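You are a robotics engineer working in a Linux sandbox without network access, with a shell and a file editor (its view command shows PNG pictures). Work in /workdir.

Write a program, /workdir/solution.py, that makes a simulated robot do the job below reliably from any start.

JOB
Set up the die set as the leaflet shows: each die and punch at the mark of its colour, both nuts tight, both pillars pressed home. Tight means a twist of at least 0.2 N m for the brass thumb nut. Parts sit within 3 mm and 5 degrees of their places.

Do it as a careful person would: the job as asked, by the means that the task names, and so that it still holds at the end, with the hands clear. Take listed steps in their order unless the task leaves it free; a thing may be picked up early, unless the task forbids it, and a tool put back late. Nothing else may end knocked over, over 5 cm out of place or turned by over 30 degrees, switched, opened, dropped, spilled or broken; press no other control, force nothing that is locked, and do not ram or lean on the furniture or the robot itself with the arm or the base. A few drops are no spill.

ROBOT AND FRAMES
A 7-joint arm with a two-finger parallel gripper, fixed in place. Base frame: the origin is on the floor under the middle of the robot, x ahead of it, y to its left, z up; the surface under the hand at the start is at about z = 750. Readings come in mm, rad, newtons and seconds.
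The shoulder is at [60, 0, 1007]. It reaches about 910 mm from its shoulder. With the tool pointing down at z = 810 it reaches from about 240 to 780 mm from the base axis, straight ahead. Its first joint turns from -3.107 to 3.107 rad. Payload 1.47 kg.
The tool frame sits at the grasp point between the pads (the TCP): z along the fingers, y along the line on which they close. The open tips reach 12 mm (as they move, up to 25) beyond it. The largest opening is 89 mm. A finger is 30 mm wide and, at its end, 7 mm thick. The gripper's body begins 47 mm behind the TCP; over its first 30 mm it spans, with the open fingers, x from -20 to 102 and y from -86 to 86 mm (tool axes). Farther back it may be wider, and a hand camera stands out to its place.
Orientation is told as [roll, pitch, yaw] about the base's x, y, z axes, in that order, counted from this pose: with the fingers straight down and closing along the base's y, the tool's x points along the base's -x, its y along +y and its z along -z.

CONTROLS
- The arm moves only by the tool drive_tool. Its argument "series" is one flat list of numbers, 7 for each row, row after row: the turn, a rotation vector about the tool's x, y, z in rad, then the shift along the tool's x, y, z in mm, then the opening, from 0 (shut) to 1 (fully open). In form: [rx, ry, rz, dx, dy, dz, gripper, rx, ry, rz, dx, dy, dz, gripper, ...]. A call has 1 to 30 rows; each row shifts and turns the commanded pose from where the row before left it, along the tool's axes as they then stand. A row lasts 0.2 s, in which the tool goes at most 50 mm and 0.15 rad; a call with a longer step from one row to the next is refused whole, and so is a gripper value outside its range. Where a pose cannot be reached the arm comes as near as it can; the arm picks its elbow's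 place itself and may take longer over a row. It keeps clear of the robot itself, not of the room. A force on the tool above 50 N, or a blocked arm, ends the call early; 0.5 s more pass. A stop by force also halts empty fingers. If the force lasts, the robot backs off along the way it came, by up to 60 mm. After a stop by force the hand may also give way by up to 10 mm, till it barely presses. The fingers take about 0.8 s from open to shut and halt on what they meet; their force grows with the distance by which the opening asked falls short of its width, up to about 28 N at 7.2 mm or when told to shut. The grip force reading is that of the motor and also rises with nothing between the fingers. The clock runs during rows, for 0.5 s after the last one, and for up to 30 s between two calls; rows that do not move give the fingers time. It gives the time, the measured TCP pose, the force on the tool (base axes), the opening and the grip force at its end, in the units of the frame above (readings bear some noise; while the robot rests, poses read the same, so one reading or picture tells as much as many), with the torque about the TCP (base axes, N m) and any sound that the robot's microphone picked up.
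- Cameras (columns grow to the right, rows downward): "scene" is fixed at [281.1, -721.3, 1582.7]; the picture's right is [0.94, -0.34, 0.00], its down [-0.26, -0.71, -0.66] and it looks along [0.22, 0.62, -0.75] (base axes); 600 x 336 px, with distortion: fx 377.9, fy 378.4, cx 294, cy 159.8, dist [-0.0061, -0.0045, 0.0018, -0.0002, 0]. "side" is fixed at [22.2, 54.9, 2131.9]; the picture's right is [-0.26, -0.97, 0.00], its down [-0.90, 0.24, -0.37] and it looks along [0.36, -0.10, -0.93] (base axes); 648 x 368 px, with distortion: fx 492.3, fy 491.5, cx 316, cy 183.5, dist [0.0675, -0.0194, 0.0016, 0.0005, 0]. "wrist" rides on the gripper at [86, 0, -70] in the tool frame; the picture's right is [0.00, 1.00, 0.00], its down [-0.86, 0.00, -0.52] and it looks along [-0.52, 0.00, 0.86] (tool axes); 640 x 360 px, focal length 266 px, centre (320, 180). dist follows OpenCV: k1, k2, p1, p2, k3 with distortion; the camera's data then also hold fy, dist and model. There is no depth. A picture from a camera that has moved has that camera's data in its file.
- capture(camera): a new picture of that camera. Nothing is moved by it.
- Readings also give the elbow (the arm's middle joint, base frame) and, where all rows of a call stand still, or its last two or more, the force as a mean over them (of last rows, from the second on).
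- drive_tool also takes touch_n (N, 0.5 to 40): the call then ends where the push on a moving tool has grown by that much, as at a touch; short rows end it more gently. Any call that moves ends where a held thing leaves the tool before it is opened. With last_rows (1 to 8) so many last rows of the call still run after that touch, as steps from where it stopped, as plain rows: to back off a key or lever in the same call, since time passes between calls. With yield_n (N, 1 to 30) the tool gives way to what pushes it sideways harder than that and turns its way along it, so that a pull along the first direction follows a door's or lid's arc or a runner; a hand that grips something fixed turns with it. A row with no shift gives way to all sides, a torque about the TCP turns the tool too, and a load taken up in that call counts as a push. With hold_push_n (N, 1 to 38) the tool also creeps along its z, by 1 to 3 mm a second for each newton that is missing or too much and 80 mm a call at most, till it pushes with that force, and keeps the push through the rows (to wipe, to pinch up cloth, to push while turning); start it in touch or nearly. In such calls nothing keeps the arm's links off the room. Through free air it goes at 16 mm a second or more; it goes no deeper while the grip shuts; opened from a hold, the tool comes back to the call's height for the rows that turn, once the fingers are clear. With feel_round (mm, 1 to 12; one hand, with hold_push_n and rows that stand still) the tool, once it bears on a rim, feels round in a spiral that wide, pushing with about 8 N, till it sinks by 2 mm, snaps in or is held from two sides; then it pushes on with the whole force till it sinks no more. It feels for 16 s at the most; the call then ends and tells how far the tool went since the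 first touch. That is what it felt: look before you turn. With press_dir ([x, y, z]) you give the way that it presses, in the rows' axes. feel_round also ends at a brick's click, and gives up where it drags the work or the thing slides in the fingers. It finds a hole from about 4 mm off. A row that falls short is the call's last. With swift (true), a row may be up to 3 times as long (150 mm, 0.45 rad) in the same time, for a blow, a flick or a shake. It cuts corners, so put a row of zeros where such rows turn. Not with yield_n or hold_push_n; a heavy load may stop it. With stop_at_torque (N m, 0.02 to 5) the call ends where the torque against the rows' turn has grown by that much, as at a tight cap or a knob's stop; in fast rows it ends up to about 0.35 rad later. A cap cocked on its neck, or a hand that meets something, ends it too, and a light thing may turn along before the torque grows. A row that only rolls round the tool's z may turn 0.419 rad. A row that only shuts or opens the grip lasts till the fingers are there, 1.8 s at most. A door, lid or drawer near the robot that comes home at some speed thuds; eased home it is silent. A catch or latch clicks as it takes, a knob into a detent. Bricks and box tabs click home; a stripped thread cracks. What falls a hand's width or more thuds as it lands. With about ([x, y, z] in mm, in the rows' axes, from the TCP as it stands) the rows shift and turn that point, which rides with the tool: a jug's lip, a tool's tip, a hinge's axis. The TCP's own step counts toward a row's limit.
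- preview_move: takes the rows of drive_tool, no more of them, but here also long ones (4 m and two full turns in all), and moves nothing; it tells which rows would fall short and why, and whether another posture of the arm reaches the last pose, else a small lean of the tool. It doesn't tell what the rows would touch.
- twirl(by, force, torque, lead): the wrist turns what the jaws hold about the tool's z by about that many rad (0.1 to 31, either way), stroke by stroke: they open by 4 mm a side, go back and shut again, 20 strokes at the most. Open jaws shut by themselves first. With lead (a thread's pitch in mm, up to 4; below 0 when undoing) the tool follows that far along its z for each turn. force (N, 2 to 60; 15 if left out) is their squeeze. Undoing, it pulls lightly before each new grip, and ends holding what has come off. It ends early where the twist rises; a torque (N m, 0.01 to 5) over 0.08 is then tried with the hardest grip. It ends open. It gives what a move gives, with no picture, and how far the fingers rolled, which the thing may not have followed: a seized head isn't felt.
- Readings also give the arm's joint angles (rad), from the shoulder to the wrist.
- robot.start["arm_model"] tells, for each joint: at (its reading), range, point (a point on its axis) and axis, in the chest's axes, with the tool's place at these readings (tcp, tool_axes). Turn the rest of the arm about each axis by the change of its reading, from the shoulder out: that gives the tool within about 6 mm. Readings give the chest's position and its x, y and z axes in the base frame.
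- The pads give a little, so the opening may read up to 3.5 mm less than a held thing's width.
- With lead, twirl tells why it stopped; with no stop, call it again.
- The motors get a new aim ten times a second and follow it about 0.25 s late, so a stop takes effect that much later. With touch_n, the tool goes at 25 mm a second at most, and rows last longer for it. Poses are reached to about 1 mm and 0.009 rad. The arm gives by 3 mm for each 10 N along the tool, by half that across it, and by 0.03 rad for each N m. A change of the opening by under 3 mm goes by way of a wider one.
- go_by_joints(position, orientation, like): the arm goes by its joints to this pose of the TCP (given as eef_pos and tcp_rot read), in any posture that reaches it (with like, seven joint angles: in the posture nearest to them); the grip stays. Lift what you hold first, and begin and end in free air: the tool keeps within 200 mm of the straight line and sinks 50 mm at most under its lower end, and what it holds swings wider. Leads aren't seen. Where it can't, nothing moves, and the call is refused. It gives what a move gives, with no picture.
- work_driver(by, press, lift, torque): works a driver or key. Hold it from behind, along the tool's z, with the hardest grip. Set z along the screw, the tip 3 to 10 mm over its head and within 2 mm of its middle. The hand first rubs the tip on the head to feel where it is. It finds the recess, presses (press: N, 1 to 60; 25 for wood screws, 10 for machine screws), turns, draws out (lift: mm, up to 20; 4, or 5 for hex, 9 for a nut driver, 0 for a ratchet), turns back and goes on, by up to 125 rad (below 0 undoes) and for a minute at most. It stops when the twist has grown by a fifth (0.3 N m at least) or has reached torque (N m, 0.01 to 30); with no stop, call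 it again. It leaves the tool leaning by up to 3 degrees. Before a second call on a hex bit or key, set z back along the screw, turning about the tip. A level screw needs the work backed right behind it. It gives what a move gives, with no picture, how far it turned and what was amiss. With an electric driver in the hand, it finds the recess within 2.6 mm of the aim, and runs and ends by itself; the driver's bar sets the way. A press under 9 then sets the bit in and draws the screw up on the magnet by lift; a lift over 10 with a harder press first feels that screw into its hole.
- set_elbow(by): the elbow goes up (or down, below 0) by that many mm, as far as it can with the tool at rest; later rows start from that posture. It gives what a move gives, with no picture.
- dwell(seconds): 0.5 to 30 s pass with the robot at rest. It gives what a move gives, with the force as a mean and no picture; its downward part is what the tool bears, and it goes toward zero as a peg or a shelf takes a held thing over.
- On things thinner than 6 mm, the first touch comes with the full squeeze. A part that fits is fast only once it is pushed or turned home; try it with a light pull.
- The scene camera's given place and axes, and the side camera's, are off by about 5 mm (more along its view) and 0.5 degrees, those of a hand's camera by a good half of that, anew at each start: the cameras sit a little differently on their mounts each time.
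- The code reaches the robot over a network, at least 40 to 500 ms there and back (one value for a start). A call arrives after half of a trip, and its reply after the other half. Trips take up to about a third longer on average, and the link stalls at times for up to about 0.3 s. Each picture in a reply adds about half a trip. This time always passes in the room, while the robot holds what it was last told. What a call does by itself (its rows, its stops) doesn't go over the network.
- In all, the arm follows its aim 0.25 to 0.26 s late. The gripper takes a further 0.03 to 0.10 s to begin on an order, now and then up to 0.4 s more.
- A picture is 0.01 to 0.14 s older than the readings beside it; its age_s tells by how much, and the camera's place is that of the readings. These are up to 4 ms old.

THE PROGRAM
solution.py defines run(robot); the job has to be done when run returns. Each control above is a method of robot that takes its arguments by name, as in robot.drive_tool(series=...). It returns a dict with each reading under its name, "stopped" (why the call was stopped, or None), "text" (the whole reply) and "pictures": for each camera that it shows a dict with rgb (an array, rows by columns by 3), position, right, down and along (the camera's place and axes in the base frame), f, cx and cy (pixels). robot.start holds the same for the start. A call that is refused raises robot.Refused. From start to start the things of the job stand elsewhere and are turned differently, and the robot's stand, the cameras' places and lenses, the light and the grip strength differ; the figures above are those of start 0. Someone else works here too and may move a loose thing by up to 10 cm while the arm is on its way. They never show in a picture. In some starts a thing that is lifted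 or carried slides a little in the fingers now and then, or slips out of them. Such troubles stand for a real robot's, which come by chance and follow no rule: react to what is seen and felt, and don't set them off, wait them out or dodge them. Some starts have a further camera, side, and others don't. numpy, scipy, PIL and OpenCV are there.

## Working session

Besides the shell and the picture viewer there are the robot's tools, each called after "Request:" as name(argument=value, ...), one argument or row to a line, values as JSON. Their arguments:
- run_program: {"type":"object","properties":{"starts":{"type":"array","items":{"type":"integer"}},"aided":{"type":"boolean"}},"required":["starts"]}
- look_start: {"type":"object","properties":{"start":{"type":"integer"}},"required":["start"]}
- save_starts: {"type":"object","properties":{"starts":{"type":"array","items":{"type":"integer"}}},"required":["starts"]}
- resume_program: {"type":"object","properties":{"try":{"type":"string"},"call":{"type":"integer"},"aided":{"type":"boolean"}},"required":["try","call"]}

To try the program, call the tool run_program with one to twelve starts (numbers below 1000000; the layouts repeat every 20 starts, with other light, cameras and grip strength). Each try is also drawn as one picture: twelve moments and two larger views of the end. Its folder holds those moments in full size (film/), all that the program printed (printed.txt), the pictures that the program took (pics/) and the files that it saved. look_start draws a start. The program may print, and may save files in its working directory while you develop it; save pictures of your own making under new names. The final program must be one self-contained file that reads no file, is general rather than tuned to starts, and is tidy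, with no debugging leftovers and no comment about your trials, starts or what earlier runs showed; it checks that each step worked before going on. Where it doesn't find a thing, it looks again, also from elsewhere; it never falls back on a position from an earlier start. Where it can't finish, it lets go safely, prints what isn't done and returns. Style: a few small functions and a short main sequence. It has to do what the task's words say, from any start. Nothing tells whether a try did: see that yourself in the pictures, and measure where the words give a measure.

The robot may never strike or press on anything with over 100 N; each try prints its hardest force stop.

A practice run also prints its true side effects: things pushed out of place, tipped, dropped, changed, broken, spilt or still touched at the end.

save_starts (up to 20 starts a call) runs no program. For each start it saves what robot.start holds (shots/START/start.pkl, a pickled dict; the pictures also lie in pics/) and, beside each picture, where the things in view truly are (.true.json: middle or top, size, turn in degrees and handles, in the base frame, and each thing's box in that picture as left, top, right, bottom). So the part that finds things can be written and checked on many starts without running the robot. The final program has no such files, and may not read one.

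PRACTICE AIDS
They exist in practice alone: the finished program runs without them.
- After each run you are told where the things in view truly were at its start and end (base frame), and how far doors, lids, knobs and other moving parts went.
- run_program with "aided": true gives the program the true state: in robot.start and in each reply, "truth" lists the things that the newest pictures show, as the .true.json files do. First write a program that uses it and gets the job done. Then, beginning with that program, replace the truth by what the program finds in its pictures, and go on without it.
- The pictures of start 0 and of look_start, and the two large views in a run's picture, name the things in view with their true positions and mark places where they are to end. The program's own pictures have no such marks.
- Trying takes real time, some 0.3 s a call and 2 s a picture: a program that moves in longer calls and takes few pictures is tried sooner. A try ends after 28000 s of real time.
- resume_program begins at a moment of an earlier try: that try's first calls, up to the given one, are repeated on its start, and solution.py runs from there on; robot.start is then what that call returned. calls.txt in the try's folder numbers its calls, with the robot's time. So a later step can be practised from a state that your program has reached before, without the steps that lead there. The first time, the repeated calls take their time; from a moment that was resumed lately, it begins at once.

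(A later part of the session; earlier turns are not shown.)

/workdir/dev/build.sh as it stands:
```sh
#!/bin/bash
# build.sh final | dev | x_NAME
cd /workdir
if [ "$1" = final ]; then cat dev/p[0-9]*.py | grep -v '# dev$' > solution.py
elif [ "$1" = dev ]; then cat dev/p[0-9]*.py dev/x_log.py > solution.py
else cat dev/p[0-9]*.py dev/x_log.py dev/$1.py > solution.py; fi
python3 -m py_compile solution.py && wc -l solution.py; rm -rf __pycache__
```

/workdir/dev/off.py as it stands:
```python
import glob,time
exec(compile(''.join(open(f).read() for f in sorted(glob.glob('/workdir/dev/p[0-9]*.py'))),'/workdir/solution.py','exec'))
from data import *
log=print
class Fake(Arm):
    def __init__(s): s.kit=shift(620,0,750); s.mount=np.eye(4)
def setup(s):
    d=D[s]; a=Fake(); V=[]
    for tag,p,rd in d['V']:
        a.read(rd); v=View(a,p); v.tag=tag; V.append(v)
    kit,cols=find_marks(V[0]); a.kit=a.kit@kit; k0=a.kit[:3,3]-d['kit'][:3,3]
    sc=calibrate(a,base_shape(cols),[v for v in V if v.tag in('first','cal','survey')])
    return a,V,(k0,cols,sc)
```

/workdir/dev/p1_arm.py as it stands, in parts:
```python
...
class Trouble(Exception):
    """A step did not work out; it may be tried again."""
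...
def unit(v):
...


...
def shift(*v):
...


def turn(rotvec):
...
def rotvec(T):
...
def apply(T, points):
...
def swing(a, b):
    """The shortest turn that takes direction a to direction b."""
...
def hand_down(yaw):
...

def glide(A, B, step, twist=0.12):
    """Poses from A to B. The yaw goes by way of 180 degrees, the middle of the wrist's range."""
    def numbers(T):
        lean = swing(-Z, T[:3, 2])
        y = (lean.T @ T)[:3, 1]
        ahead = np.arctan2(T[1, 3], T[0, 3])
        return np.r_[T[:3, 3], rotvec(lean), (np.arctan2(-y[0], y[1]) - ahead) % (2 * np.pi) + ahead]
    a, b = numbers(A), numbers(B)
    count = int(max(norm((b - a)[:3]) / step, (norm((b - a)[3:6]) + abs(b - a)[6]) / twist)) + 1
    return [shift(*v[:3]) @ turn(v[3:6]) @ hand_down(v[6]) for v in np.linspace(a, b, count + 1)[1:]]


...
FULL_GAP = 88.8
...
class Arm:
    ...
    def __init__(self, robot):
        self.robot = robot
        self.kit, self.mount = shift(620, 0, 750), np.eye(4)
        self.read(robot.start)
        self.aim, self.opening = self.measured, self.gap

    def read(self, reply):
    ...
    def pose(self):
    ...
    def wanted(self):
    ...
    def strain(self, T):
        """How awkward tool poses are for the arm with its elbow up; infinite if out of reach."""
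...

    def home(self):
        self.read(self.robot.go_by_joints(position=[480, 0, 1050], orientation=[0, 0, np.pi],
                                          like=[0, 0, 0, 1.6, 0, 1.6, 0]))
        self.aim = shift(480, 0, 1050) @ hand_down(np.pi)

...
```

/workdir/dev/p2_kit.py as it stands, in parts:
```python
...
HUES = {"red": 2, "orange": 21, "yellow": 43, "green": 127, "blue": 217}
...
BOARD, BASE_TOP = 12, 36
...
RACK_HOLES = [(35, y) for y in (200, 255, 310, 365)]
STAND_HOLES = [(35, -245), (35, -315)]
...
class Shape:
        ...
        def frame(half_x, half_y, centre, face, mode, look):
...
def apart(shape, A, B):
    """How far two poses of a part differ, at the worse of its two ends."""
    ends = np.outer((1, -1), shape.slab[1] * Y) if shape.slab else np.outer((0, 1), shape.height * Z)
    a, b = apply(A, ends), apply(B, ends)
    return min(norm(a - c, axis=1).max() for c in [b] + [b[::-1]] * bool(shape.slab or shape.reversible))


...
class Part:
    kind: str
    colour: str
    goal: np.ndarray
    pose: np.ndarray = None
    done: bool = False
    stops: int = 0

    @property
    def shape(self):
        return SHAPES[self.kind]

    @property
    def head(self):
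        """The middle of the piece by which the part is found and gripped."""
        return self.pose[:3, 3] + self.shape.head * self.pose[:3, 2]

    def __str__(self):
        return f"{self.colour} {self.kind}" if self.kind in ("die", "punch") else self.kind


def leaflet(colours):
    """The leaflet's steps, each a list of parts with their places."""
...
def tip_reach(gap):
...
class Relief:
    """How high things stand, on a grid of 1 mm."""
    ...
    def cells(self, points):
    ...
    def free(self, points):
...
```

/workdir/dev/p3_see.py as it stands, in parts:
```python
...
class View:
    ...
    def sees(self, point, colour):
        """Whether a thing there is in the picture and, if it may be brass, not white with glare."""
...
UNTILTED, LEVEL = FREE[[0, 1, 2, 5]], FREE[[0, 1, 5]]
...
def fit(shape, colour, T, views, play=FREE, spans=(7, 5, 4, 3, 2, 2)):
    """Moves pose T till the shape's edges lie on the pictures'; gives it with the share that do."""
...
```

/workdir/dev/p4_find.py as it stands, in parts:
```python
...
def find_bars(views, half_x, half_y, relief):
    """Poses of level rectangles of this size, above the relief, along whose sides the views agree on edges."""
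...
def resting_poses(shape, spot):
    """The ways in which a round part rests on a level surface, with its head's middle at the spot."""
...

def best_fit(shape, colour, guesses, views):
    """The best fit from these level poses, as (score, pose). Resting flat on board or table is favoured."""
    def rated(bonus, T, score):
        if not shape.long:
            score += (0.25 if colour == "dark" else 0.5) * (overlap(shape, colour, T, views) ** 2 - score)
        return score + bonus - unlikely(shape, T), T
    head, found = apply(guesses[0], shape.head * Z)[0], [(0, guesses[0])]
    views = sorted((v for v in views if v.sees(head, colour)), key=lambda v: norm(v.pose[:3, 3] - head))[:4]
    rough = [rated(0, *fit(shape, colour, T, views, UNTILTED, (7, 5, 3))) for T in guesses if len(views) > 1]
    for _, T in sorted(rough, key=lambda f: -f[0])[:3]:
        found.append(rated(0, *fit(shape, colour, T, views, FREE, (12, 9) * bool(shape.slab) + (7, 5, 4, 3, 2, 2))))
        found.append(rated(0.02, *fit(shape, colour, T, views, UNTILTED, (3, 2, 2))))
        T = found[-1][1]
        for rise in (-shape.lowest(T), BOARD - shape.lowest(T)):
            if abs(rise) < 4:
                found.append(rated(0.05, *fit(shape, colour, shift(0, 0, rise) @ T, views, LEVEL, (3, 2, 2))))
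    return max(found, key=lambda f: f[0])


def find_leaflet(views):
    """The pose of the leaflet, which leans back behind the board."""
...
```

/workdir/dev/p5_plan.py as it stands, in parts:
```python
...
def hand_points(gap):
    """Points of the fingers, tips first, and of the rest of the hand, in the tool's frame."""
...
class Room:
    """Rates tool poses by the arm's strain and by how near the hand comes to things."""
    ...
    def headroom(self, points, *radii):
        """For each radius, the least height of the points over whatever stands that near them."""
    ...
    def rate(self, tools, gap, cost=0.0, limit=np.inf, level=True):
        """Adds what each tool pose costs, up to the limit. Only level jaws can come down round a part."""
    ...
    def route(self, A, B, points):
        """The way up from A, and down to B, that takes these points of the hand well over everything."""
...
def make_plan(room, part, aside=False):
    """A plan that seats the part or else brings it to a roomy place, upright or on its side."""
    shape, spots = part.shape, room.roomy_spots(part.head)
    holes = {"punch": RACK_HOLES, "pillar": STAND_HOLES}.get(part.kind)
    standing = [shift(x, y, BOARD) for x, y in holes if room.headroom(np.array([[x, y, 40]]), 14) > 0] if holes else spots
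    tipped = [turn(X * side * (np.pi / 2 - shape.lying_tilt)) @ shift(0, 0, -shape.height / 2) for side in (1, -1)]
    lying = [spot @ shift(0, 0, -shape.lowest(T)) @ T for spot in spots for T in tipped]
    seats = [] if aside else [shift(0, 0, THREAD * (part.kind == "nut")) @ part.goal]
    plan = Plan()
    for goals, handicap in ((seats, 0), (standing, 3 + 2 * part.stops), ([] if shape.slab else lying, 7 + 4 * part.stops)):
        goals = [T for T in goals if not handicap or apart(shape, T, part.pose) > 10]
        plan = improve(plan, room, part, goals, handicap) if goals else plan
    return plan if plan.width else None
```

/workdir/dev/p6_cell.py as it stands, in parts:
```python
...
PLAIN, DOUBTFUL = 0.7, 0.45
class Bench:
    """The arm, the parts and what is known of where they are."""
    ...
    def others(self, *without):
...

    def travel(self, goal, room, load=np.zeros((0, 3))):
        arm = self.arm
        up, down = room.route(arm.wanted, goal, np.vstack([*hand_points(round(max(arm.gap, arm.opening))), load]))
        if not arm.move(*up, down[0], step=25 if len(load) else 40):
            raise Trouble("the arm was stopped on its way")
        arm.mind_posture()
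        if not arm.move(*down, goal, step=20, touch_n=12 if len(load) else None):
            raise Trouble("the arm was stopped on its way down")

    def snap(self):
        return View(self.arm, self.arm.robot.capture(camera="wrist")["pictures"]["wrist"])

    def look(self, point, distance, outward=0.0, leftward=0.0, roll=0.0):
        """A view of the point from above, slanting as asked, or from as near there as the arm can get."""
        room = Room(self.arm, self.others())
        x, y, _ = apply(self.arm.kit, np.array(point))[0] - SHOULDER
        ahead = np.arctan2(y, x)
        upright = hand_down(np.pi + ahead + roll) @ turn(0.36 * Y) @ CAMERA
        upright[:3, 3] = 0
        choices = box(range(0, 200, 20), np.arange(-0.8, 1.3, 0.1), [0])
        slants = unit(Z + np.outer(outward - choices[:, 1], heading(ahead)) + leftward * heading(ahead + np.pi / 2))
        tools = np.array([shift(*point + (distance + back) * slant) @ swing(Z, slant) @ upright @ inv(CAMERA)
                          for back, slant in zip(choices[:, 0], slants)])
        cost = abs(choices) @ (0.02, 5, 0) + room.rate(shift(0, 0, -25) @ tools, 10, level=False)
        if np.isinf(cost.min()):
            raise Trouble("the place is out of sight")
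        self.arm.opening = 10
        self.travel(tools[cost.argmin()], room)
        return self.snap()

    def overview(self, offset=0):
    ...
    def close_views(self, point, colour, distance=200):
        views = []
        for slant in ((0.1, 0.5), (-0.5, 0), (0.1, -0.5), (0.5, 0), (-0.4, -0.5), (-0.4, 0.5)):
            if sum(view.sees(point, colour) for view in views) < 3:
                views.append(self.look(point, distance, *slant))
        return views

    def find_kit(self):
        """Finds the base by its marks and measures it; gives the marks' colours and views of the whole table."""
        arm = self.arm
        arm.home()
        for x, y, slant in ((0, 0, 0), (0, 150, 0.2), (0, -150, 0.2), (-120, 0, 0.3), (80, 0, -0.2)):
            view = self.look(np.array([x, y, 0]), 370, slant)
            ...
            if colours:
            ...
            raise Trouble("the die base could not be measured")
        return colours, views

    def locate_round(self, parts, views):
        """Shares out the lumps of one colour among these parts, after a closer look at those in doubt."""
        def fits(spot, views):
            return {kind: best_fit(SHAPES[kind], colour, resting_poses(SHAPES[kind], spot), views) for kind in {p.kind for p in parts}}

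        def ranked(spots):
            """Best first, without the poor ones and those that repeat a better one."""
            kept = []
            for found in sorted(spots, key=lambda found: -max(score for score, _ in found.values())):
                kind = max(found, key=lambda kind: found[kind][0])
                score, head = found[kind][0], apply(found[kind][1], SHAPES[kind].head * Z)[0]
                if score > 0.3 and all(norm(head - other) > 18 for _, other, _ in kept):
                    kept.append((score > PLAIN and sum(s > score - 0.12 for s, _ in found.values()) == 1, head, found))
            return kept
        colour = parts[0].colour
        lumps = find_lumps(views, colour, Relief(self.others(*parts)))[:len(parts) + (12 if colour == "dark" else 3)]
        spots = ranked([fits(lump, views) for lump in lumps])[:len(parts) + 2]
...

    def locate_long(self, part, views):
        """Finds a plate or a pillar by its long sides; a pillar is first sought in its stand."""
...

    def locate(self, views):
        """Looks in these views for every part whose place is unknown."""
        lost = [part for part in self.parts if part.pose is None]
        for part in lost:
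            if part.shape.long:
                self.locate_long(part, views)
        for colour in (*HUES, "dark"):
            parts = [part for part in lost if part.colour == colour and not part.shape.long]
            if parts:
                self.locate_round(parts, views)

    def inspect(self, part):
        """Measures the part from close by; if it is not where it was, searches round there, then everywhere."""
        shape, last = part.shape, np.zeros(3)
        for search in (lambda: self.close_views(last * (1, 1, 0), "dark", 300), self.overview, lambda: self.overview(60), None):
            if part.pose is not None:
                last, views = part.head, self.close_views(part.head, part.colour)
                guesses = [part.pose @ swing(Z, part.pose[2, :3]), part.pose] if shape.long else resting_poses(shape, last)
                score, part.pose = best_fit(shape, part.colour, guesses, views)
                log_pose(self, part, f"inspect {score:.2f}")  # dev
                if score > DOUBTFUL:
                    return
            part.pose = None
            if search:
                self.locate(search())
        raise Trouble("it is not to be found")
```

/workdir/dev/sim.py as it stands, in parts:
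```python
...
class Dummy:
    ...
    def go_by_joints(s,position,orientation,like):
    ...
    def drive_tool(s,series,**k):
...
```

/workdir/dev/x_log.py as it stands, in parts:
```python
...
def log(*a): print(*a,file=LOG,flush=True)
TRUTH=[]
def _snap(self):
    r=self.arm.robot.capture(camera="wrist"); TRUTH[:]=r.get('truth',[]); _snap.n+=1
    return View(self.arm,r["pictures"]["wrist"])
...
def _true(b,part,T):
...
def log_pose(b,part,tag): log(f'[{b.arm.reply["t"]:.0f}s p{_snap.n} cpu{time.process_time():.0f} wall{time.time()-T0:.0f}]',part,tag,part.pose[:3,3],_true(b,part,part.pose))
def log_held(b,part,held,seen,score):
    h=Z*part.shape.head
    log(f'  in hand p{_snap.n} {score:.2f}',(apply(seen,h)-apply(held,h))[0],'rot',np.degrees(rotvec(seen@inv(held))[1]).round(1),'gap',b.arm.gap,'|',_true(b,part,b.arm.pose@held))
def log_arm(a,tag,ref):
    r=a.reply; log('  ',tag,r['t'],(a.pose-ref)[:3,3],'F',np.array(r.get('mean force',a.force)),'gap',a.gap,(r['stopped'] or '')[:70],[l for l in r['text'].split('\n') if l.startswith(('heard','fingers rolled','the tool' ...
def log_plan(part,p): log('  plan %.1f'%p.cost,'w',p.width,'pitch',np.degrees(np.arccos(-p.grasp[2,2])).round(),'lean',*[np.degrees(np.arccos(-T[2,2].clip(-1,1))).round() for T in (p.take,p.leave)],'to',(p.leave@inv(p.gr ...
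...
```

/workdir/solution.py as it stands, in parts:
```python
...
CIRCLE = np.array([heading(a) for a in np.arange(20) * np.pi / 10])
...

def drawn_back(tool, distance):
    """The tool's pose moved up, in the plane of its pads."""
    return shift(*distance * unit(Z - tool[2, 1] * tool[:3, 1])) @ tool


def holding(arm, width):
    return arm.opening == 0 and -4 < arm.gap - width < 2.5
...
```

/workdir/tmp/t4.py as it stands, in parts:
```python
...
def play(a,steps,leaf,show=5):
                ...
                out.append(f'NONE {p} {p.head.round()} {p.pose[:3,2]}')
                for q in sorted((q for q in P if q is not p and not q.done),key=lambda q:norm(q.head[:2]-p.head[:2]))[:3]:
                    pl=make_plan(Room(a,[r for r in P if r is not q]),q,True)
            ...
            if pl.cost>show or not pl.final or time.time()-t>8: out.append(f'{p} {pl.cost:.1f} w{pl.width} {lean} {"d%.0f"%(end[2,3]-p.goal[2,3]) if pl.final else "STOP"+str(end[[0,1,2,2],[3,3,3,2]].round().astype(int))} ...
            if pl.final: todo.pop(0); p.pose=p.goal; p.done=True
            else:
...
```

```bash
cd /workdir && python3 - <<'E'
def sub(f,*pairs):
    s=open(f).read()
    for a,b in zip(pairs[::2],pairs[1::2]):
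        assert a in s,(f,a); s=s.replace(a,b)
    open(f,'w').write(s)
open('tmp/sub.py','w').write('''def sub(f,*pairs):
    s=open(f).read()
    for a,b in zip(pairs[::2],pairs[1::2]):
        assert a in s,(f,a); s=s.replace(a,b)
    open(f,'w').write(s)
def cut(f,a,b,new):
    s=open(f).read(); i=s.index(a); j=s.index(b,i) if b else len(s); open(f,'w').write(s[:i]+new+s[j:])
''')
exec(open('tmp/sub.py').read())
sub('dev/p5_plan.py','''    holes = {"punch": RACK_HOLES, "pillar": STAND_HOLES}.get(part.kind)
    standing = [shift(x, y, BOARD) for x, y in holes if room.headroom(np.array([[x, y, 40]]), 14) > 0] if holes else spots
''','''    racked = [shift(x, y, BOARD) for x, y in RACK_HOLES if room.headroom(np.array([[x, y, 40]]), 14) > 0]
    standing = racked if part.kind == "punch" else spots
''')
sub('dev/p2_kit.py','np.outer((0, 1), shape.height * Z)','np.outer((shape.neck, shape.height), Z)','at the worse of its two ends','at the worse end of its slab or head')
cut('dev/p1_arm.py','    def home(self):',None,'''    def go_by_joints(self, aim, like):
        angles = Rotation.from_matrix((aim @ hand_down(0))[:3, :3]).as_euler("xyz")
        self.read(self.robot.go_by_joints(position=aim[:3, 3].tolist(), orientation=angles.tolist(), like=like))
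        self.aim, self.adrift = aim, False

    def home(self):
        self.go_by_joints(shift(480, 0, 1050) @ hand_down(np.pi), [0, 0, 0, 1.6, 0, 1.6, 0])

    def mind_posture(self):
        """The elbow wanders, the wrist may flip, and the aim drifts in a push; in free air this puts them right."""
        joints = list(self.reply["joint angles"])
        if joints[5] < 0 and abs(joints[4]) > 1.2:
            log("FLIPPED", joints)  # dev
            self.move(shift(0, 0, 300 - self.wanted[2, 3]) @ self.wanted)
            return self.home()
        if self.adrift:
            self.go_by_joints(self.aim, joints)
        if abs(joints[2]) > 0.35:
            self.read(self.robot.set_elbow(by=300))

    def lose_aim(self):
        self.aim, self.adrift = self.measured, True

    def drive(self, steps, **options):
        rows = [[*rotvec(S), *S[:3, 3], min(1, self.opening / FULL_GAP)] for S in steps]
        options = {name: value for name, value in options.items() if value}
        return self.read(self.robot.drive_tool(series=np.ravel(rows).tolist(), **options))

    def move(self, *goals, step=40, rest=1, touch=None):
        """Goes through the goals and comes to rest; False if the call was stopped on the way."""
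        path = [self.aim]
        for goal in goals:
            path += glide(path[-1], self.kit @ goal, step)
        for first in range(0, len(path) - 1, 30 - rest):
            leg = path[first:first + 31 - rest]
            stopped = self.drive([inv(A) @ B for A, B in zip(leg, leg[1:])] + [np.eye(4)] * rest, touch_n=touch)["stopped"]
            if stopped and "row's line" in stopped:
                line = [T for A, B in zip(leg, leg[1:]) for T in glide(A, B, 0.3)]
                self.aim = min(line, key=lambda T: norm((T - self.measured)[:3, 3]))
            elif stopped or norm((leg[-1] - self.measured)[:3, 3]) > 9 + norm(self.force):
                self.lose_aim()
                raise Trouble(stopped or "the arm fell short")
            else:
                self.aim = leg[-1]
            if stopped:
                return False
        return True

    def rise(self, distance, step=8):
        """Goes up, in the plane of the pads."""
        return self.move(drawn_back(self.wanted, distance), step=step)

    def grip(self, opening):
        self.opening = opening
        self.drive([np.eye(4)] * 2)

    def holds(self, width):
        return self.opening == 0 and -4.5 < self.gap - width < 2.5

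    def press(self, *forces, feel=None):
        """Pushes down with each force in turn, feeling round for a hole if asked, and eases off; tells what happened."""
        told = ""
        for force, spiral in [(force, feel) for force in forces] + [(1.5, None)]:
            down = (-self.measured[2, :3]).tolist()
            told += self.drive([np.eye(4)] * 10, hold_push_n=force, feel_round=spiral, press_dir=down)["text"]
        self.lose_aim()
        return told
''')
sub('dev/p1_arm.py','self.aim, self.opening = self.measured, self.gap','self.aim, self.adrift, self.opening = self.measured, True, self.gap',
'def glide(','''def drawn_back(tool, distance):
    """The tool's pose moved up, in the plane of its pads."""
    return shift(*distance * unit(Z - tool[2, 1] * tool[:3, 1])) @ tool


def glide(''')
sub('dev/p6_cell.py','touch_n=12','touch=12',
'''        for slant in ((0.1, 0.5)''','''        for slant in ((0.1, 0.5)''',
'''        colour = parts[0].colour
''','''        colour, known = parts[0].colour, [p.head for p in self.others(*parts)]
''',
"if score > 0.3 and all(norm(head - other) > 18 for _, other, _ in kept):","if score > 0.3 and all(norm(head - other) > 17 for other in known + [spot[1] for spot in kept]):")
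cut('dev/p6_cell.py','    def locate_long','    def locate(self','''    def locate_long(self, part, views, guesses=()):
        """Finds a plate or a pillar by its long sides; a pillar is first sought standing."""
        shape, relief = part.shape, Relief(self.others(part))

        def rounds():
            if shape.slab:
                yield [*guesses, *(T @ shift(0, 0, -12) for T in find_bars(views, *shape.slab[:2], relief))]
            else:
                yield [*guesses, *(shift(x, y, BOARD) for x, y in STAND_HOLES if relief.free(np.array([x, y, 100])))]
                yield [T @ turn(X * side * np.pi / 2) @ shift(0, 0, -55) for T in find_bars(views, 7, 55, relief) for side in (1, -1)]
        for poses in rounds():
            score, T = max((best_fit(shape, "dark", [T], views) for T in poses), key=lambda f: f[0], default=(0, None))
            log("  bar", part, round(score, 2))  # dev
            if score > DOUBTFUL:
                return T

''')
cut('dev/p6_cell.py','    def locate(self',None,'''    def locate(self, views):
        """Looks in these views for every part whose place is unknown."""
        lost = [part for part in self.parts if part.pose is None]
        for part in lost:
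            if part.shape.long:
                part.pose = self.locate_long(part, views)
        for colour in (*HUES, "dark"):
            parts = [part for part in lost if part.colour == colour and not part.shape.long]
            if parts:
                self.locate_round(parts, views)

    def measure(self, part):
        """The part's pose as seen from close by, or None if it is not where it was."""
        views = self.close_views(part.head, part.colour)
        if part.shape.long:
            return self.locate_long(part, views, [part.pose @ swing(Z, part.pose[2, :3]), part.pose])
        score, T = best_fit(part.shape, part.colour, resting_poses(part.shape, part.head), views)
        log("  round", part, round(score, 2))  # dev
        return T if score > DOUBTFUL else None

    def inspect(self, part):
        """Measures the part; if it is not where it was, searches round there, then everywhere."""
        last = np.zeros(3) if part.pose is None else part.head * (1, 1, 0)
        for search in (lambda: self.close_views(last, "dark", 300), self.overview, lambda: self.overview(60), None):
            part.pose = None if part.pose is None else self.measure(part)
            if part.pose is not None:
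                log_pose(self, part, "inspect")  # dev
                return
            if search:
                self.locate(search())
        raise Trouble("it is not to be found")

    def take_stock(self):
        """Finds again whichever loose parts are no longer where they were."""
        views = self.overview(30)
        for part in self.others():
            if not part.done and fit(part.shape, part.colour, part.pose, nearest(views, part.head, part.colour), LEVEL)[1] < 0.3:
                log("GONE", part)  # dev
                part.pose = None
        self.locate(views)
''')
sub('dev/p4_find.py','''    views = sorted((v for v in views if v.sees(head, colour)), key=lambda v: norm(v.pose[:3, 3] - head))[:4]
''','''    views = nearest(views, head, colour)
''','def best_fit(','''def nearest(views, point, colour):
    return sorted((v for v in views if v.sees(point, colour)), key=lambda v: norm(v.pose[:3, 3] - point))[:4]


def best_fit(''')
E
cat > dev/p7_job.py <<'E'


# ---------------------------------------------------------------- handling

TIGHT = 0.3


def seen_in_hand(bench, part, held):
    """The part's pose in the tool's frame as one picture shows it, and how well that fits."""
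    tool = bench.arm.pose
    play = np.array([[*8 * tool[:3, 0], 0, 0, 0], [*8 * tool[:3, 2], 0, 0, 0], [0, 0, 0, *0.5 * tool[:3, 1]]])
    T, score = fit(part.shape, part.colour, tool @ held, [bench.snap()], play, (6, 4, 3, 2, 1.5, 1.5))
    log_held(bench, part, held, inv(tool) @ T, score)  # dev
    return inv(tool) @ T, score


def pick(bench, part, plan):
    """Grips the part; gives its pose in the tool's frame."""
    arm = bench.arm
    arm.opening = plan.width + 7
    bench.travel(drawn_back(plan.take, 45))
    T, score = fit(part.shape, part.colour, part.pose, [bench.snap()], LEVEL)
    log("  before grip", round(score, 2), (T - part.pose)[:3, 3])  # dev
    if score < 0.1 or apart(part.shape, T, part.pose) > 3.5:
        raise Trouble("it has moved")
    arm.move(plan.take, step=4.5, touch=5)
    log_arm(arm, "at take", plan.take)  # dev
    if norm((arm.pose - plan.take)[:3, 3]) > 3.5:
        raise Trouble("the fingers met something")
    arm.grip(0)
    if not arm.holds(plan.width):
        arm.grip(max(plan.width, arm.gap) + 7)
        raise Trouble("the grip missed")
    return inv(plan.grasp @ shift(*(inv(plan.take) @ arm.pose)[:3, 3] * (1, 0, 1)))


def carry(bench, part, held, tool):
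    """Lifts the gripped part and takes it over everything to this pose of the tool."""
    bench.arm.move(shift(0, 0, 30) @ bench.arm.wanted, step=8)
    bench.travel(tool, part, held)


def seat(bench, part, plan, held):
    """Carries the part to its place and lowers it till it bears, feeling for the way in if it stands on a rim."""
    arm = bench.arm
    before, _ = seen_in_hand(bench, part, held)
    carry(bench, part, held, shift(0, 0, plan.depth + 25) @ plan.leave)
    after, _ = seen_in_hand(bench, part, held)
    leave = plan.leave @ inv(held @ plan.grasp)
    arm.move(shift(0, 0, plan.depth + 18) @ leave, shift(0, 0, -6) @ leave, step=3, touch=5)
    log_arm(arm, "down", leave)  # dev
    for force in (10, 13, None):
        if arm.pose[2, 3] - leave[2, 3] < (10.5 if part.kind == "pillar" and plan.final else 2.5):
            return
        if force:
            arm.press(force, feel=4)
            log_arm(arm, "felt", leave)  # dev
    raise Trouble("it would not go in")


def transfer(bench, part, plan):
    """Carries out a plan. A part that can't be seated is put back where it was."""
    arm = bench.arm
    log_plan(part, plan)  # dev
    held = pick(bench, part, plan)
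    try:
        seat(bench, part, plan, held)
        part.stops += not plan.final
    except Trouble:
        if arm.holds(plan.width):
            carry(bench, part, held, shift(0, 0, 40) @ plan.take)
            arm.move(plan.take, step=3, touch=5)
        raise
    finally:
        part.pose = arm.pose @ held
    arm.grip(plan.width + 5)
    arm.rise(30, step=5)


def let_go(arm):
    """Sets down whatever the fingers hold and takes them away."""
    if arm.opening == 0 and arm.gap > 5:
        arm.move(shift(0, 0, 20 - arm.wanted[2, 3]) @ arm.wanted, step=3, touch=4)
        arm.grip(arm.gap + 6)
    arm.rise(40, step=6)


def come_down_on(bench, part, height, gap):
    """Brings the fingers, pointing straight down, over the part's place; gives the pose with their tips at that height."""
    tools = np.array([part.goal @ shift(0, 0, height + tip_reach(gap)) @ hand_down(yaw) for yaw in np.radians(range(0, 360, 10))])
    tool = tools[np.argmin(np.minimum(bench.arm.strain(tools), 9) - 0.1 * tools[:, 0, 0])]
    bench.arm.opening = gap
    bench.travel(drawn_back(tool, 35))
    return tool


def tighten(bench, nut):
    """Twirls the nut down its stud till it takes the torque."""
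    arm, rise = bench.arm, nut.pose[2, 3] - nut.goal[2, 3]
    tool = come_down_on(bench, nut, 7, 32)
    for turns in range(7):
        arm.move(drawn_back(tool, max(2, rise - 3 * turns)), step=4)
        stopped = arm.read(arm.robot.twirl(by=25, lead=1.25, torque=TIGHT))["stopped"]
        arm.opening = arm.gap
        arm.lose_aim()
        log_arm(arm, "twirl", tool)  # dev
        if stopped:
            return "torque asked for" in stopped


def press_home(bench, pillar):
    """Presses on the pillar's top with shut fingers; it is home if it snapped in or stands that low."""
    arm, tool = bench.arm, come_down_on(bench, pillar, pillar.shape.height + 1, 0)
    arm.move(drawn_back(tool, -4), step=3, touch=4)
    heard = arm.press(14, 19, 24)
    log_arm(arm, "pressed " + str("snap" in heard), tool)  # dev
    return "snap" in heard or abs(arm.pose[2, 3] - tool[2, 3]) < 0.8


FASTENINGS = {"nut": tighten, "pillar": press_home}


def relocate(bench, part):
    """Moves the part, or else a neighbour that leaves no room to grip it."""
    def distance(other):
        return norm((apply(other.pose, other.shape.points) - part.head)[:, :2], axis=1).min()
    for mover in [part] + sorted((p for p in bench.others(part) if not p.done and distance(p) < 110), key=distance):
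        if mover is not part:
            bench.inspect(mover)
        plan = make_plan(Room(bench.arm, bench.others(mover)), mover, aside=mover is not part)
        if plan:
            return transfer(bench, mover, plan)
    raise Trouble("there is no room to grip it")


def advance(bench, part):
    """Looks at the part, and does the next thing that it needs."""
    bench.inspect(part)
    fasten = FASTENINGS.get(part.kind)
    if fasten and not part.fast and apart(part.shape, part.pose, shift(0, 0, 4) @ part.goal) < 8:
        part.fast, part.pose = fasten(bench, part), part.goal
        bench.arm.rise(25, step=5)
    elif apart(part.shape, part.pose, part.goal) < (6 if part.kind == "pillar" else 2.5):
        part.done = True
    else:
        part.fast = False
        relocate(bench, part)


def do_step(bench, parts):
    """Works at the parts of one step, the awkward ones first, till all are in place or the tries run out."""
    troubles, parts = dict.fromkeys(parts, 0), sorted(parts, key=lambda p: p.pose is None or p.pose[2, 2] > 0.9)
    for _ in range(10 + 5 * len(parts)):
        part = min((p for p in parts if not p.done), key=lambda p: troubles[p] // 3)
        try:
            advance(bench, part)
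        except (Trouble, bench.arm.robot.Refused) as trouble:
            print(f"{part}: {trouble}")
            log("TROUBLE", part, trouble)  # dev
            log_arm(bench.arm, "trouble", np.eye(4))  # dev
            troubles[part] += 1
            let_go(bench.arm)
            if troubles[part] % 3 == 2:
                bench.take_stock()
        if all(part.done for part in parts):
            return
    raise Trouble("too many tries")


def run(robot):
    bench = Bench(robot)
    try:
        for step in bench.survey():
            do_step(bench, step)
        print("The die set is put together.")
    except (Trouble, robot.Refused) as trouble:
        print(f"Stopped: {trouble}. Not done:", ", ".join(str(part) for part in bench.parts if not part.done))
    bench.look(np.array([-60, 0, 0]), 380)
E
python3 - <<'E'
exec(open('/workdir/tmp/sub.py').read())
cut('dev/p6_cell.py','    def travel(','    def snap','''    def travel(self, goal, part=None, held=None):
        """Takes the tool up, across and down to the goal; with a part in the fingers, more gently."""
        arm, load = self.arm, [apply(held, part.shape.points[::3])] if part else []
        points = np.vstack([*hand_points(round(max(arm.gap, arm.opening))), *load])
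        up, down = Room(arm, self.others(part)).route(arm.wanted, goal, points)
        arm.move(*up, down[0], step=25 if part else 40)
        arm.mind_posture()
        if not arm.move(*down, goal, step=20, touch=12 if part else None):
            raise Trouble("it met something on the way down")

''')
sub('dev/p6_cell.py','self.travel(tools[cost.argmin()], room)','self.travel(tools[cost.argmin()])',
'''        return colours, views

''','''        return colours, views

    def survey(self):
        """Finds the kit, the leaflet and the parts; gives the leaflet's steps."""
        colours, views = self.find_kit()
        steps = leaflet(colours)
        self.parts = [Part("leaflet", "paper", None, find_leaflet(views), done=True)] + [p for step in steps for p in step]
        self.locate(views)
        return steps

''')
sub('dev/p2_kit.py',"    stops: int = 0\n","    fast: bool = False\n    stops: int = 0\n")
sub('dev/x_log.py',"""log(f'  in hand p{_snap.n} {score:.2f}',(apply(seen,h)-apply(held,h))[0],'rot',np.degrees(rotvec(seen@inv(held))[1]).round(1),'gap',b.arm.gap,'|',_true(b,part,b.arm.pose@held))""",
"""log(f'  in hand p{_snap.n} {score:.2f}',(apply(seen,h)-apply(held,h))[0],'rot',np.degrees(rotvec(seen@inv(held))[1]).round(1),'gap',b.arm.gap,'|',_true(b,part,b.arm.pose@held))
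    HAND.append((_snap.n,part.kind,part.colour,held,b.arm.kit,b.arm.mount,{k:b.arm.reply[k] for k in('tcp_rot','eef_pos','finger_gap','ft_force')},_snap.pic,[t for t in TRUTH if part.kind in t['name']])); pickle.dump(HAND,open('hand.pkl','wb'))""",
"TRUTH=[]","TRUTH=[];HAND=[]","_snap.n+=1","_snap.n+=1; _snap.pic={k:v for k,v in r['pictures']['wrist'].items() if k!='rgb'}")
E
grep -rh "held thing" runs/*/*.txt | cut -c1-330 | head -3; ls runs/015_start1/pics | head -5; dev/build.sh dev; export OMP_NUM_THREADS=1;  (timeout 500 python3 tmp/t4.py 2 6 11 14 & timeout 500 python3 tmp/t4.py 16 18 19; wait)
```

```text
   lifted 491.7 [ 85.6 212.   87.5] err [0. 0. 0.] F [ 0.2  0.1 -0.5] M [0.03, 0.01, -0.01] gap 0.0 22.5 stopped in row 6: the held thing left the tool; the commanded pose is now the measured one ['stopped in row 6: the held thing left the tool; the commanded pose is now the measured one']
000_scene.json
000_scene.png
000_side.json
000_side.png
000_wrist.json
1206 solution.py
2 NONE spacer [ 104. -230.    9.] [0. 0. 1.] | pillar 3.6 w14 [5, 5, 5] STOP[-250 -240    0    1] 4s | nut 14.4 w25.4 [115, 65, 25] STOP[-100 -297   28    0] 2s 13
16 NONE spacer [ 111. -262.    8.] [-0.24  0.97  0.  ] | pillar 3.5 w14 [10, 10, 10] STOP[-250 -240    0    1] 2s | NONE spacer [ 111. -262.    8.] [-0.24  0.97  0.  ] | pillar 3.8 w14 [15, 15, 15] STOP[-250 -170    0    1] 1s | spacer 12.6 w18 [90, 30, 0] STOP[-120  249   22    0] 1s | sleeve 9.5 w21.6 [85, 11, 5] STOP[-120  318   23    0] 3s | sleeve 5.7 w21.6 [45, 45, 45] d3 1s 15
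18 green die 8.2 w24.8 [65, 25, 65] STOP[-270  330    0    1] 3s | spacer 9.3 w20 [85, 1, 5] STOP[-110   -1   22    0] 1s | spacer 5.1 w20 [35, 55, 35] d6 1s 10
19 red punch 8.2 w23.4 [55, 26, 55] d3 2s 6
6 yellow die 9.3 w24.8 [95, 5, 5] STOP[-270  185   13    0] 3s | yellow die 7.2 w24.8 [30, 60, 30] d9 2s | blue die 9.0 w24.8 [90, 0, 0] STOP[-250  345   13    0] 3s | blue die 7.8 w24.8 [65, 25, 65] d6 2s | NONE red punch [  7. 192.  25.] [ 0.07 -0.98  0.19] | green punch 3.3 w23.4 [5, 5, 5] STOP[ 35 200  12   1] 1s | NONE red punch [  7. 192.  25.] [ 0.07 -0.98  0.19] | green punch 5.4 w23.4 [0, 0, 0] STOP[ 35 255  12   1] 1s | NONE red punch [  7. 192.  25.] [ 0.07 -0.98  0.19] | green punch 7.4 w23.4 [0, 0, 0] STOP[ 35 200  12   1] 1s | NONE red punch [  7. 192.  25.] [ 0.07 -0.98  0.19] | green punch 9.4 w23.4 [0, 0, 0] STOP[ 35 255  12   1] 1s | NONE red punch [  7. 192.  25.] [ 0.07 -0.98  0.19] | green punch 11.4 w23.4 [0, 0, 0] STOP[ 35 200  12   1] 1s | NONE red punch [  7. 192.  25.] [ 0.07 -0.98  0.19] | green punch 13.4 w23.4 [0, 0, 0] STOP[ 35 255  12   1] 1s | NONE red punch [  7. 192.  25.] [ 0.07 -0.98  0.19] | green punch 15.4 w23.4 [0, 0, 0] STOP[ 35 200  12   1] 1s | NONE red punch [  7. 192.  25.] [ 0.07 -0.98  0.19] | green punch 17.4 w23.4 [0, 0, 0] STOP[ 35 255  12   1] 1s | NONE red punch [  7. 192.  25.] [ 0.07 -0.98  0.19] | green punch 19.4 w23.4 [0, 0, 0] STOP[ 35 200  12   1] 1s | NONE red punch [  7. 192.  25.] [ 0.07 -0.98  0.19] | green punch 21.4 w23.4 [0, 0, 0] STOP[ 35 255  12   1] 1s | NONE red punch [  7. 192.  25.] [ 0.07 -0.98  0.19] | green punch 23.4 w23.4 [0, 0, 0] STOP[ 35 200  12   1] 1s | NONE red punch [  7. 192.  25.] [ 0.07 -0.98  0.19] | green punch 25.4 w23.4 [0, 0, 0] STOP[ 35 255  12   1] 1s | FAILED red punch | FAILED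 yellow punch | FAILED green punch | FAILED blue punch 30
11 yellow die 9.1 w24.8 [90, 0, 0] STOP[-120  275   25    0] 3s | yellow die 7.6 w24.8 [40, 50, 40] d9 3s | NONE red punch [ 72. 199.  25.] [ 0.32 -0.93  0.19] | green punch 3.3 w23.4 [5, 5, 5] STOP[ 35 200  12   1] 2s | NONE red punch [ 72. 199.  25.] [ 0.32 -0.93  0.19] | green punch 5.2 w23.4 [0, 0, 0] STOP[ 35 255  12   1] 2s | NONE red punch [ 72. 199.  25.] [ 0.32 -0.93  0.19] | green punch 7.2 w23.4 [0, 0, 0] STOP[ 35 200  12   1] 2s | NONE red punch [ 72. 199.  25.] [ 0.32 -0.93  0.19] | green punch 9.2 w23.4 [0, 0, 0] STOP[ 35 255  12   1] 2s | NONE red punch [ 72. 199.  25.] [ 0.32 -0.93  0.19] | green punch 11.2 w23.4 [0, 0, 0] STOP[ 35 200  12   1] 2s | NONE red punch [ 72. 199.  25.] [ 0.32 -0.93  0.19] | green punch 13.2 w23.4 [0, 0, 0] STOP[ 35 255  12   1] 2s | NONE red punch [ 72. 199.  25.] [ 0.32 -0.93  0.19] | green punch 15.2 w23.4 [0, 0, 0] STOP[ 35 200  12   1] 2s | NONE red punch [ 72. 199.  25.] [ 0.32 -0.93  0.19] | green punch 17.2 w23.4 [0, 0, 0] STOP[ 35 255  12   1] 2s | NONE red punch [ 72. 199.  25.] [ 0.32 -0.93  0.19] | green punch 19.2 w23.4 [0, 0, 0] STOP[ 35 200  12   1] 2s | NONE red punch [ 72. 199.  25.] [ 0.32 -0.93  0.19] | green punch 21.2 w23.4 [0, 0, 0] STOP[ 35 255  12   1] 2s | NONE red punch [ 72. 199.  25.] [ 0.32 -0.93  0.19] | green punch 23.2 w23.4 [0, 0, 0] STOP[ 35 200  12   1] 2s | NONE red punch [ 72. 199.  25.] [ 0.32 -0.93  0.19] | green punch 25.2 w23.4 [0, 0, 0] STOP[ 35 255  12   1] 2s | FAILED red punch | FAILED yellow punch | FAILED green punch | FAILED blue punch 28
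14 yellow die 9.2 w24.8 [85, 5, 5] STOP[-130  215   25    0] 4s | yellow die 7.2 w24.8 [30, 60, 30] d9 2s | spacer 7.2 w20 [60, 30, 60] d9 1s | sleeve 12.9 w21.6 [75, 15, 15] STOP[-120  272   23    0] 2s | sleeve 5.1 w21.6 [35, 55, 35] d3 1s | red punch 15.4 w12 [80, 10, 1] STOP[-120  286   17    0] 2s 16
```

```bash
cd /workdir && cat >> dev/p5_plan.py <<'E'


def plan_roll(room, part):
    """Where the shut fingers come down on a lying part, and the stroke that rolls it out of a tight spot."""
    across = unit(np.cross(Z, part.pose[:3, 2]))
    way = min((across, -across), key=lambda way: room.grown[7][room.relief.cells(part.head + np.outer(range(8, 30), way))].sum())
    leans = [0 * X, *(0.15 * CIRCLE[::2]), *(0.3 * CIRCLE[::2])]
    tools, costs, strokes = map(np.array, zip(*[
        (shift(*part.head + ahead * way) @ turn(lean) @ hand_down(np.arctan2(way[1], way[0]) + yaw)
         @ shift(0, 0, -tip_reach(0) - part.shape.radius), 0.4 * ahead + 3 * norm(lean), 2 * (12 - ahead) * way)
        for ahead, lean, yaw in product((0, 3, 6), leans, (0, np.pi))]))
    costs = room.rate(tools, 0, costs)
    if np.isinf(costs.min()) or abs(part.pose[2, 2]) > 0.5:
        raise Trouble("there is no room to grip it")
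    return tools[costs.argmin()], strokes[costs.argmin()]
E
python3 - <<'E'
exec(open('/workdir/tmp/sub.py').read())
cut('dev/p7_job.py','def relocate(','def advance(','''def roll(bench, part):
    """Rolls a lying part a little way under the shut fingers."""
    arm = bench.arm
    tool, stroke = plan_roll(Room(arm, bench.others(part)), part)
    arm.opening = 0
    bench.travel(drawn_back(tool, 30))
    arm.move(drawn_back(tool, -3), step=2.5, touch=3)
    log_arm(arm, f"roll {stroke}", tool)  # dev
    arm.press(4, stroke=stroke)
    log_arm(arm, "rolled", tool)  # dev
    arm.rise(20, step=5)
    part.pose = shift(*stroke / 2) @ part.pose


def relocate(bench, part):
    """Moves the part on; where it can't be gripped, moves a neighbour that is in the way, or rolls it clear."""
    def plan_for(mover, *without):
        return make_plan(Room(bench.arm, bench.others(mover, *without)), mover, aside=mover.kind != part.kind)

    def distance(other):
        return norm((apply(other.pose, other.shape.points) - part.head)[:, :2], axis=1).min()
    near = sorted((p for p in bench.others(part) if not p.done and distance(p) < 120), key=distance)
    if plan := plan_for(part):
        return transfer(bench, part, plan)
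    for count, other in enumerate(near, 1):
        if plan_for(part, *near[:count]):
            bench.inspect(other)
            if plan := plan_for(other):
                return transfer(bench, other, plan)
    roll(bench, part)


''')
cut('dev/p1_arm.py','    def press(',None,'''    def press(self, *forces, feel=None, stroke=0 * X):
        """Pushes down with each force in turn, feeling round or stroking if asked, and eases off; gives what is told."""
        told, axes = "", self.pose[:3, :3]
        for force, spiral, way in [(force, feel, stroke) for force in forces] + [(1.5, None, 0 * X)]:
            steps = [shift(*way @ axes / 10)] * 10
            told += self.drive(steps, hold_push_n=force, feel_round=spiral, press_dir=(-Z @ axes).tolist())["text"]
        self.lose_aim()
        return told
''')
cut('tmp/t4.py',"                for q in sorted(","            lean=",'''                dist=lambda o:norm((apply(o.pose,o.shape.points)-p.head)[:,:2],axis=1).min()
                near=sorted((q for q in P if q is not p and not q.done and dist(q)<120),key=dist)
                for n,q in enumerate(near,1):
                    if make_plan(Room(a,[r for r in P if r not in [p]+near[:n]]),p):
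                        pl=make_plan(Room(a,[r for r in P if r is not q]),q,q.kind!=p.kind)
                        if pl: p=q; break
                else:
                    try:
                        tool,st_=plan_roll(Room(a,[q for q in P if q is not p]),p); p.pose=shift(*st_/2)@p.pose; out.append(f'ROLL {st_}'); fails+=2
                    except Trouble: todo=todo[1:]+todo[:1]; fails+=6
                    continue
''')
sub('tmp/t4.py','todo.pop(0)','todo.remove(p)')
E
dev/build.sh dev; export OMP_NUM_THREADS=1;  (timeout 500 python3 tmp/t4.py 6 & timeout 500 python3 tmp/t4.py 11 16; wait)
```

```text
1240 solution.py
11 yellow die 9.1 w24.8 [90, 0, 0] STOP[-120  275   25    0] 4s | yellow die 7.6 w24.8 [40, 50, 40] d9 3s | NONE red punch [ 72. 199.  25.] [ 0.32 -0.93  0.19] | ROLL [22.67  7.87 -0.  ] | red punch 7.7 w23.4 [65, 17, 65] d3 2s 19
6 yellow die 9.3 w24.8 [95, 5, 5] STOP[-270  185   13    0] 4s | yellow die 7.2 w24.8 [30, 60, 30] d9 2s | blue die 9.0 w24.8 [90, 0, 0] STOP[-250  345   13    0] 4s | blue die 7.8 w24.8 [65, 25, 65] d6 2s | NONE red punch [  7. 192.  25.] [ 0.07 -0.98  0.19] | red punch 14.1 w52.4 [90, 11, 11] STOP[-120  226   17    0] 1s 26
16 NONE spacer [ 111. -262.    8.] [-0.24  0.97  0.  ] | pillar 3.8 w14 [15, 15, 15] STOP[-250 -300    0    1] 4s | NONE spacer [ 111. -262.    8.] [-0.24  0.97  0.  ] | pillar 3.5 w14 [10, 10, 10] STOP[-250 -230    0    1] 3s | spacer 12.6 w18 [90, 30, 0] STOP[-120  249   22    0] 1s | sleeve 9.5 w21.6 [85, 11, 5] STOP[-120  318   23    0] 3s | sleeve 5.7 w21.6 [45, 45, 45] d3 2s 16
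```

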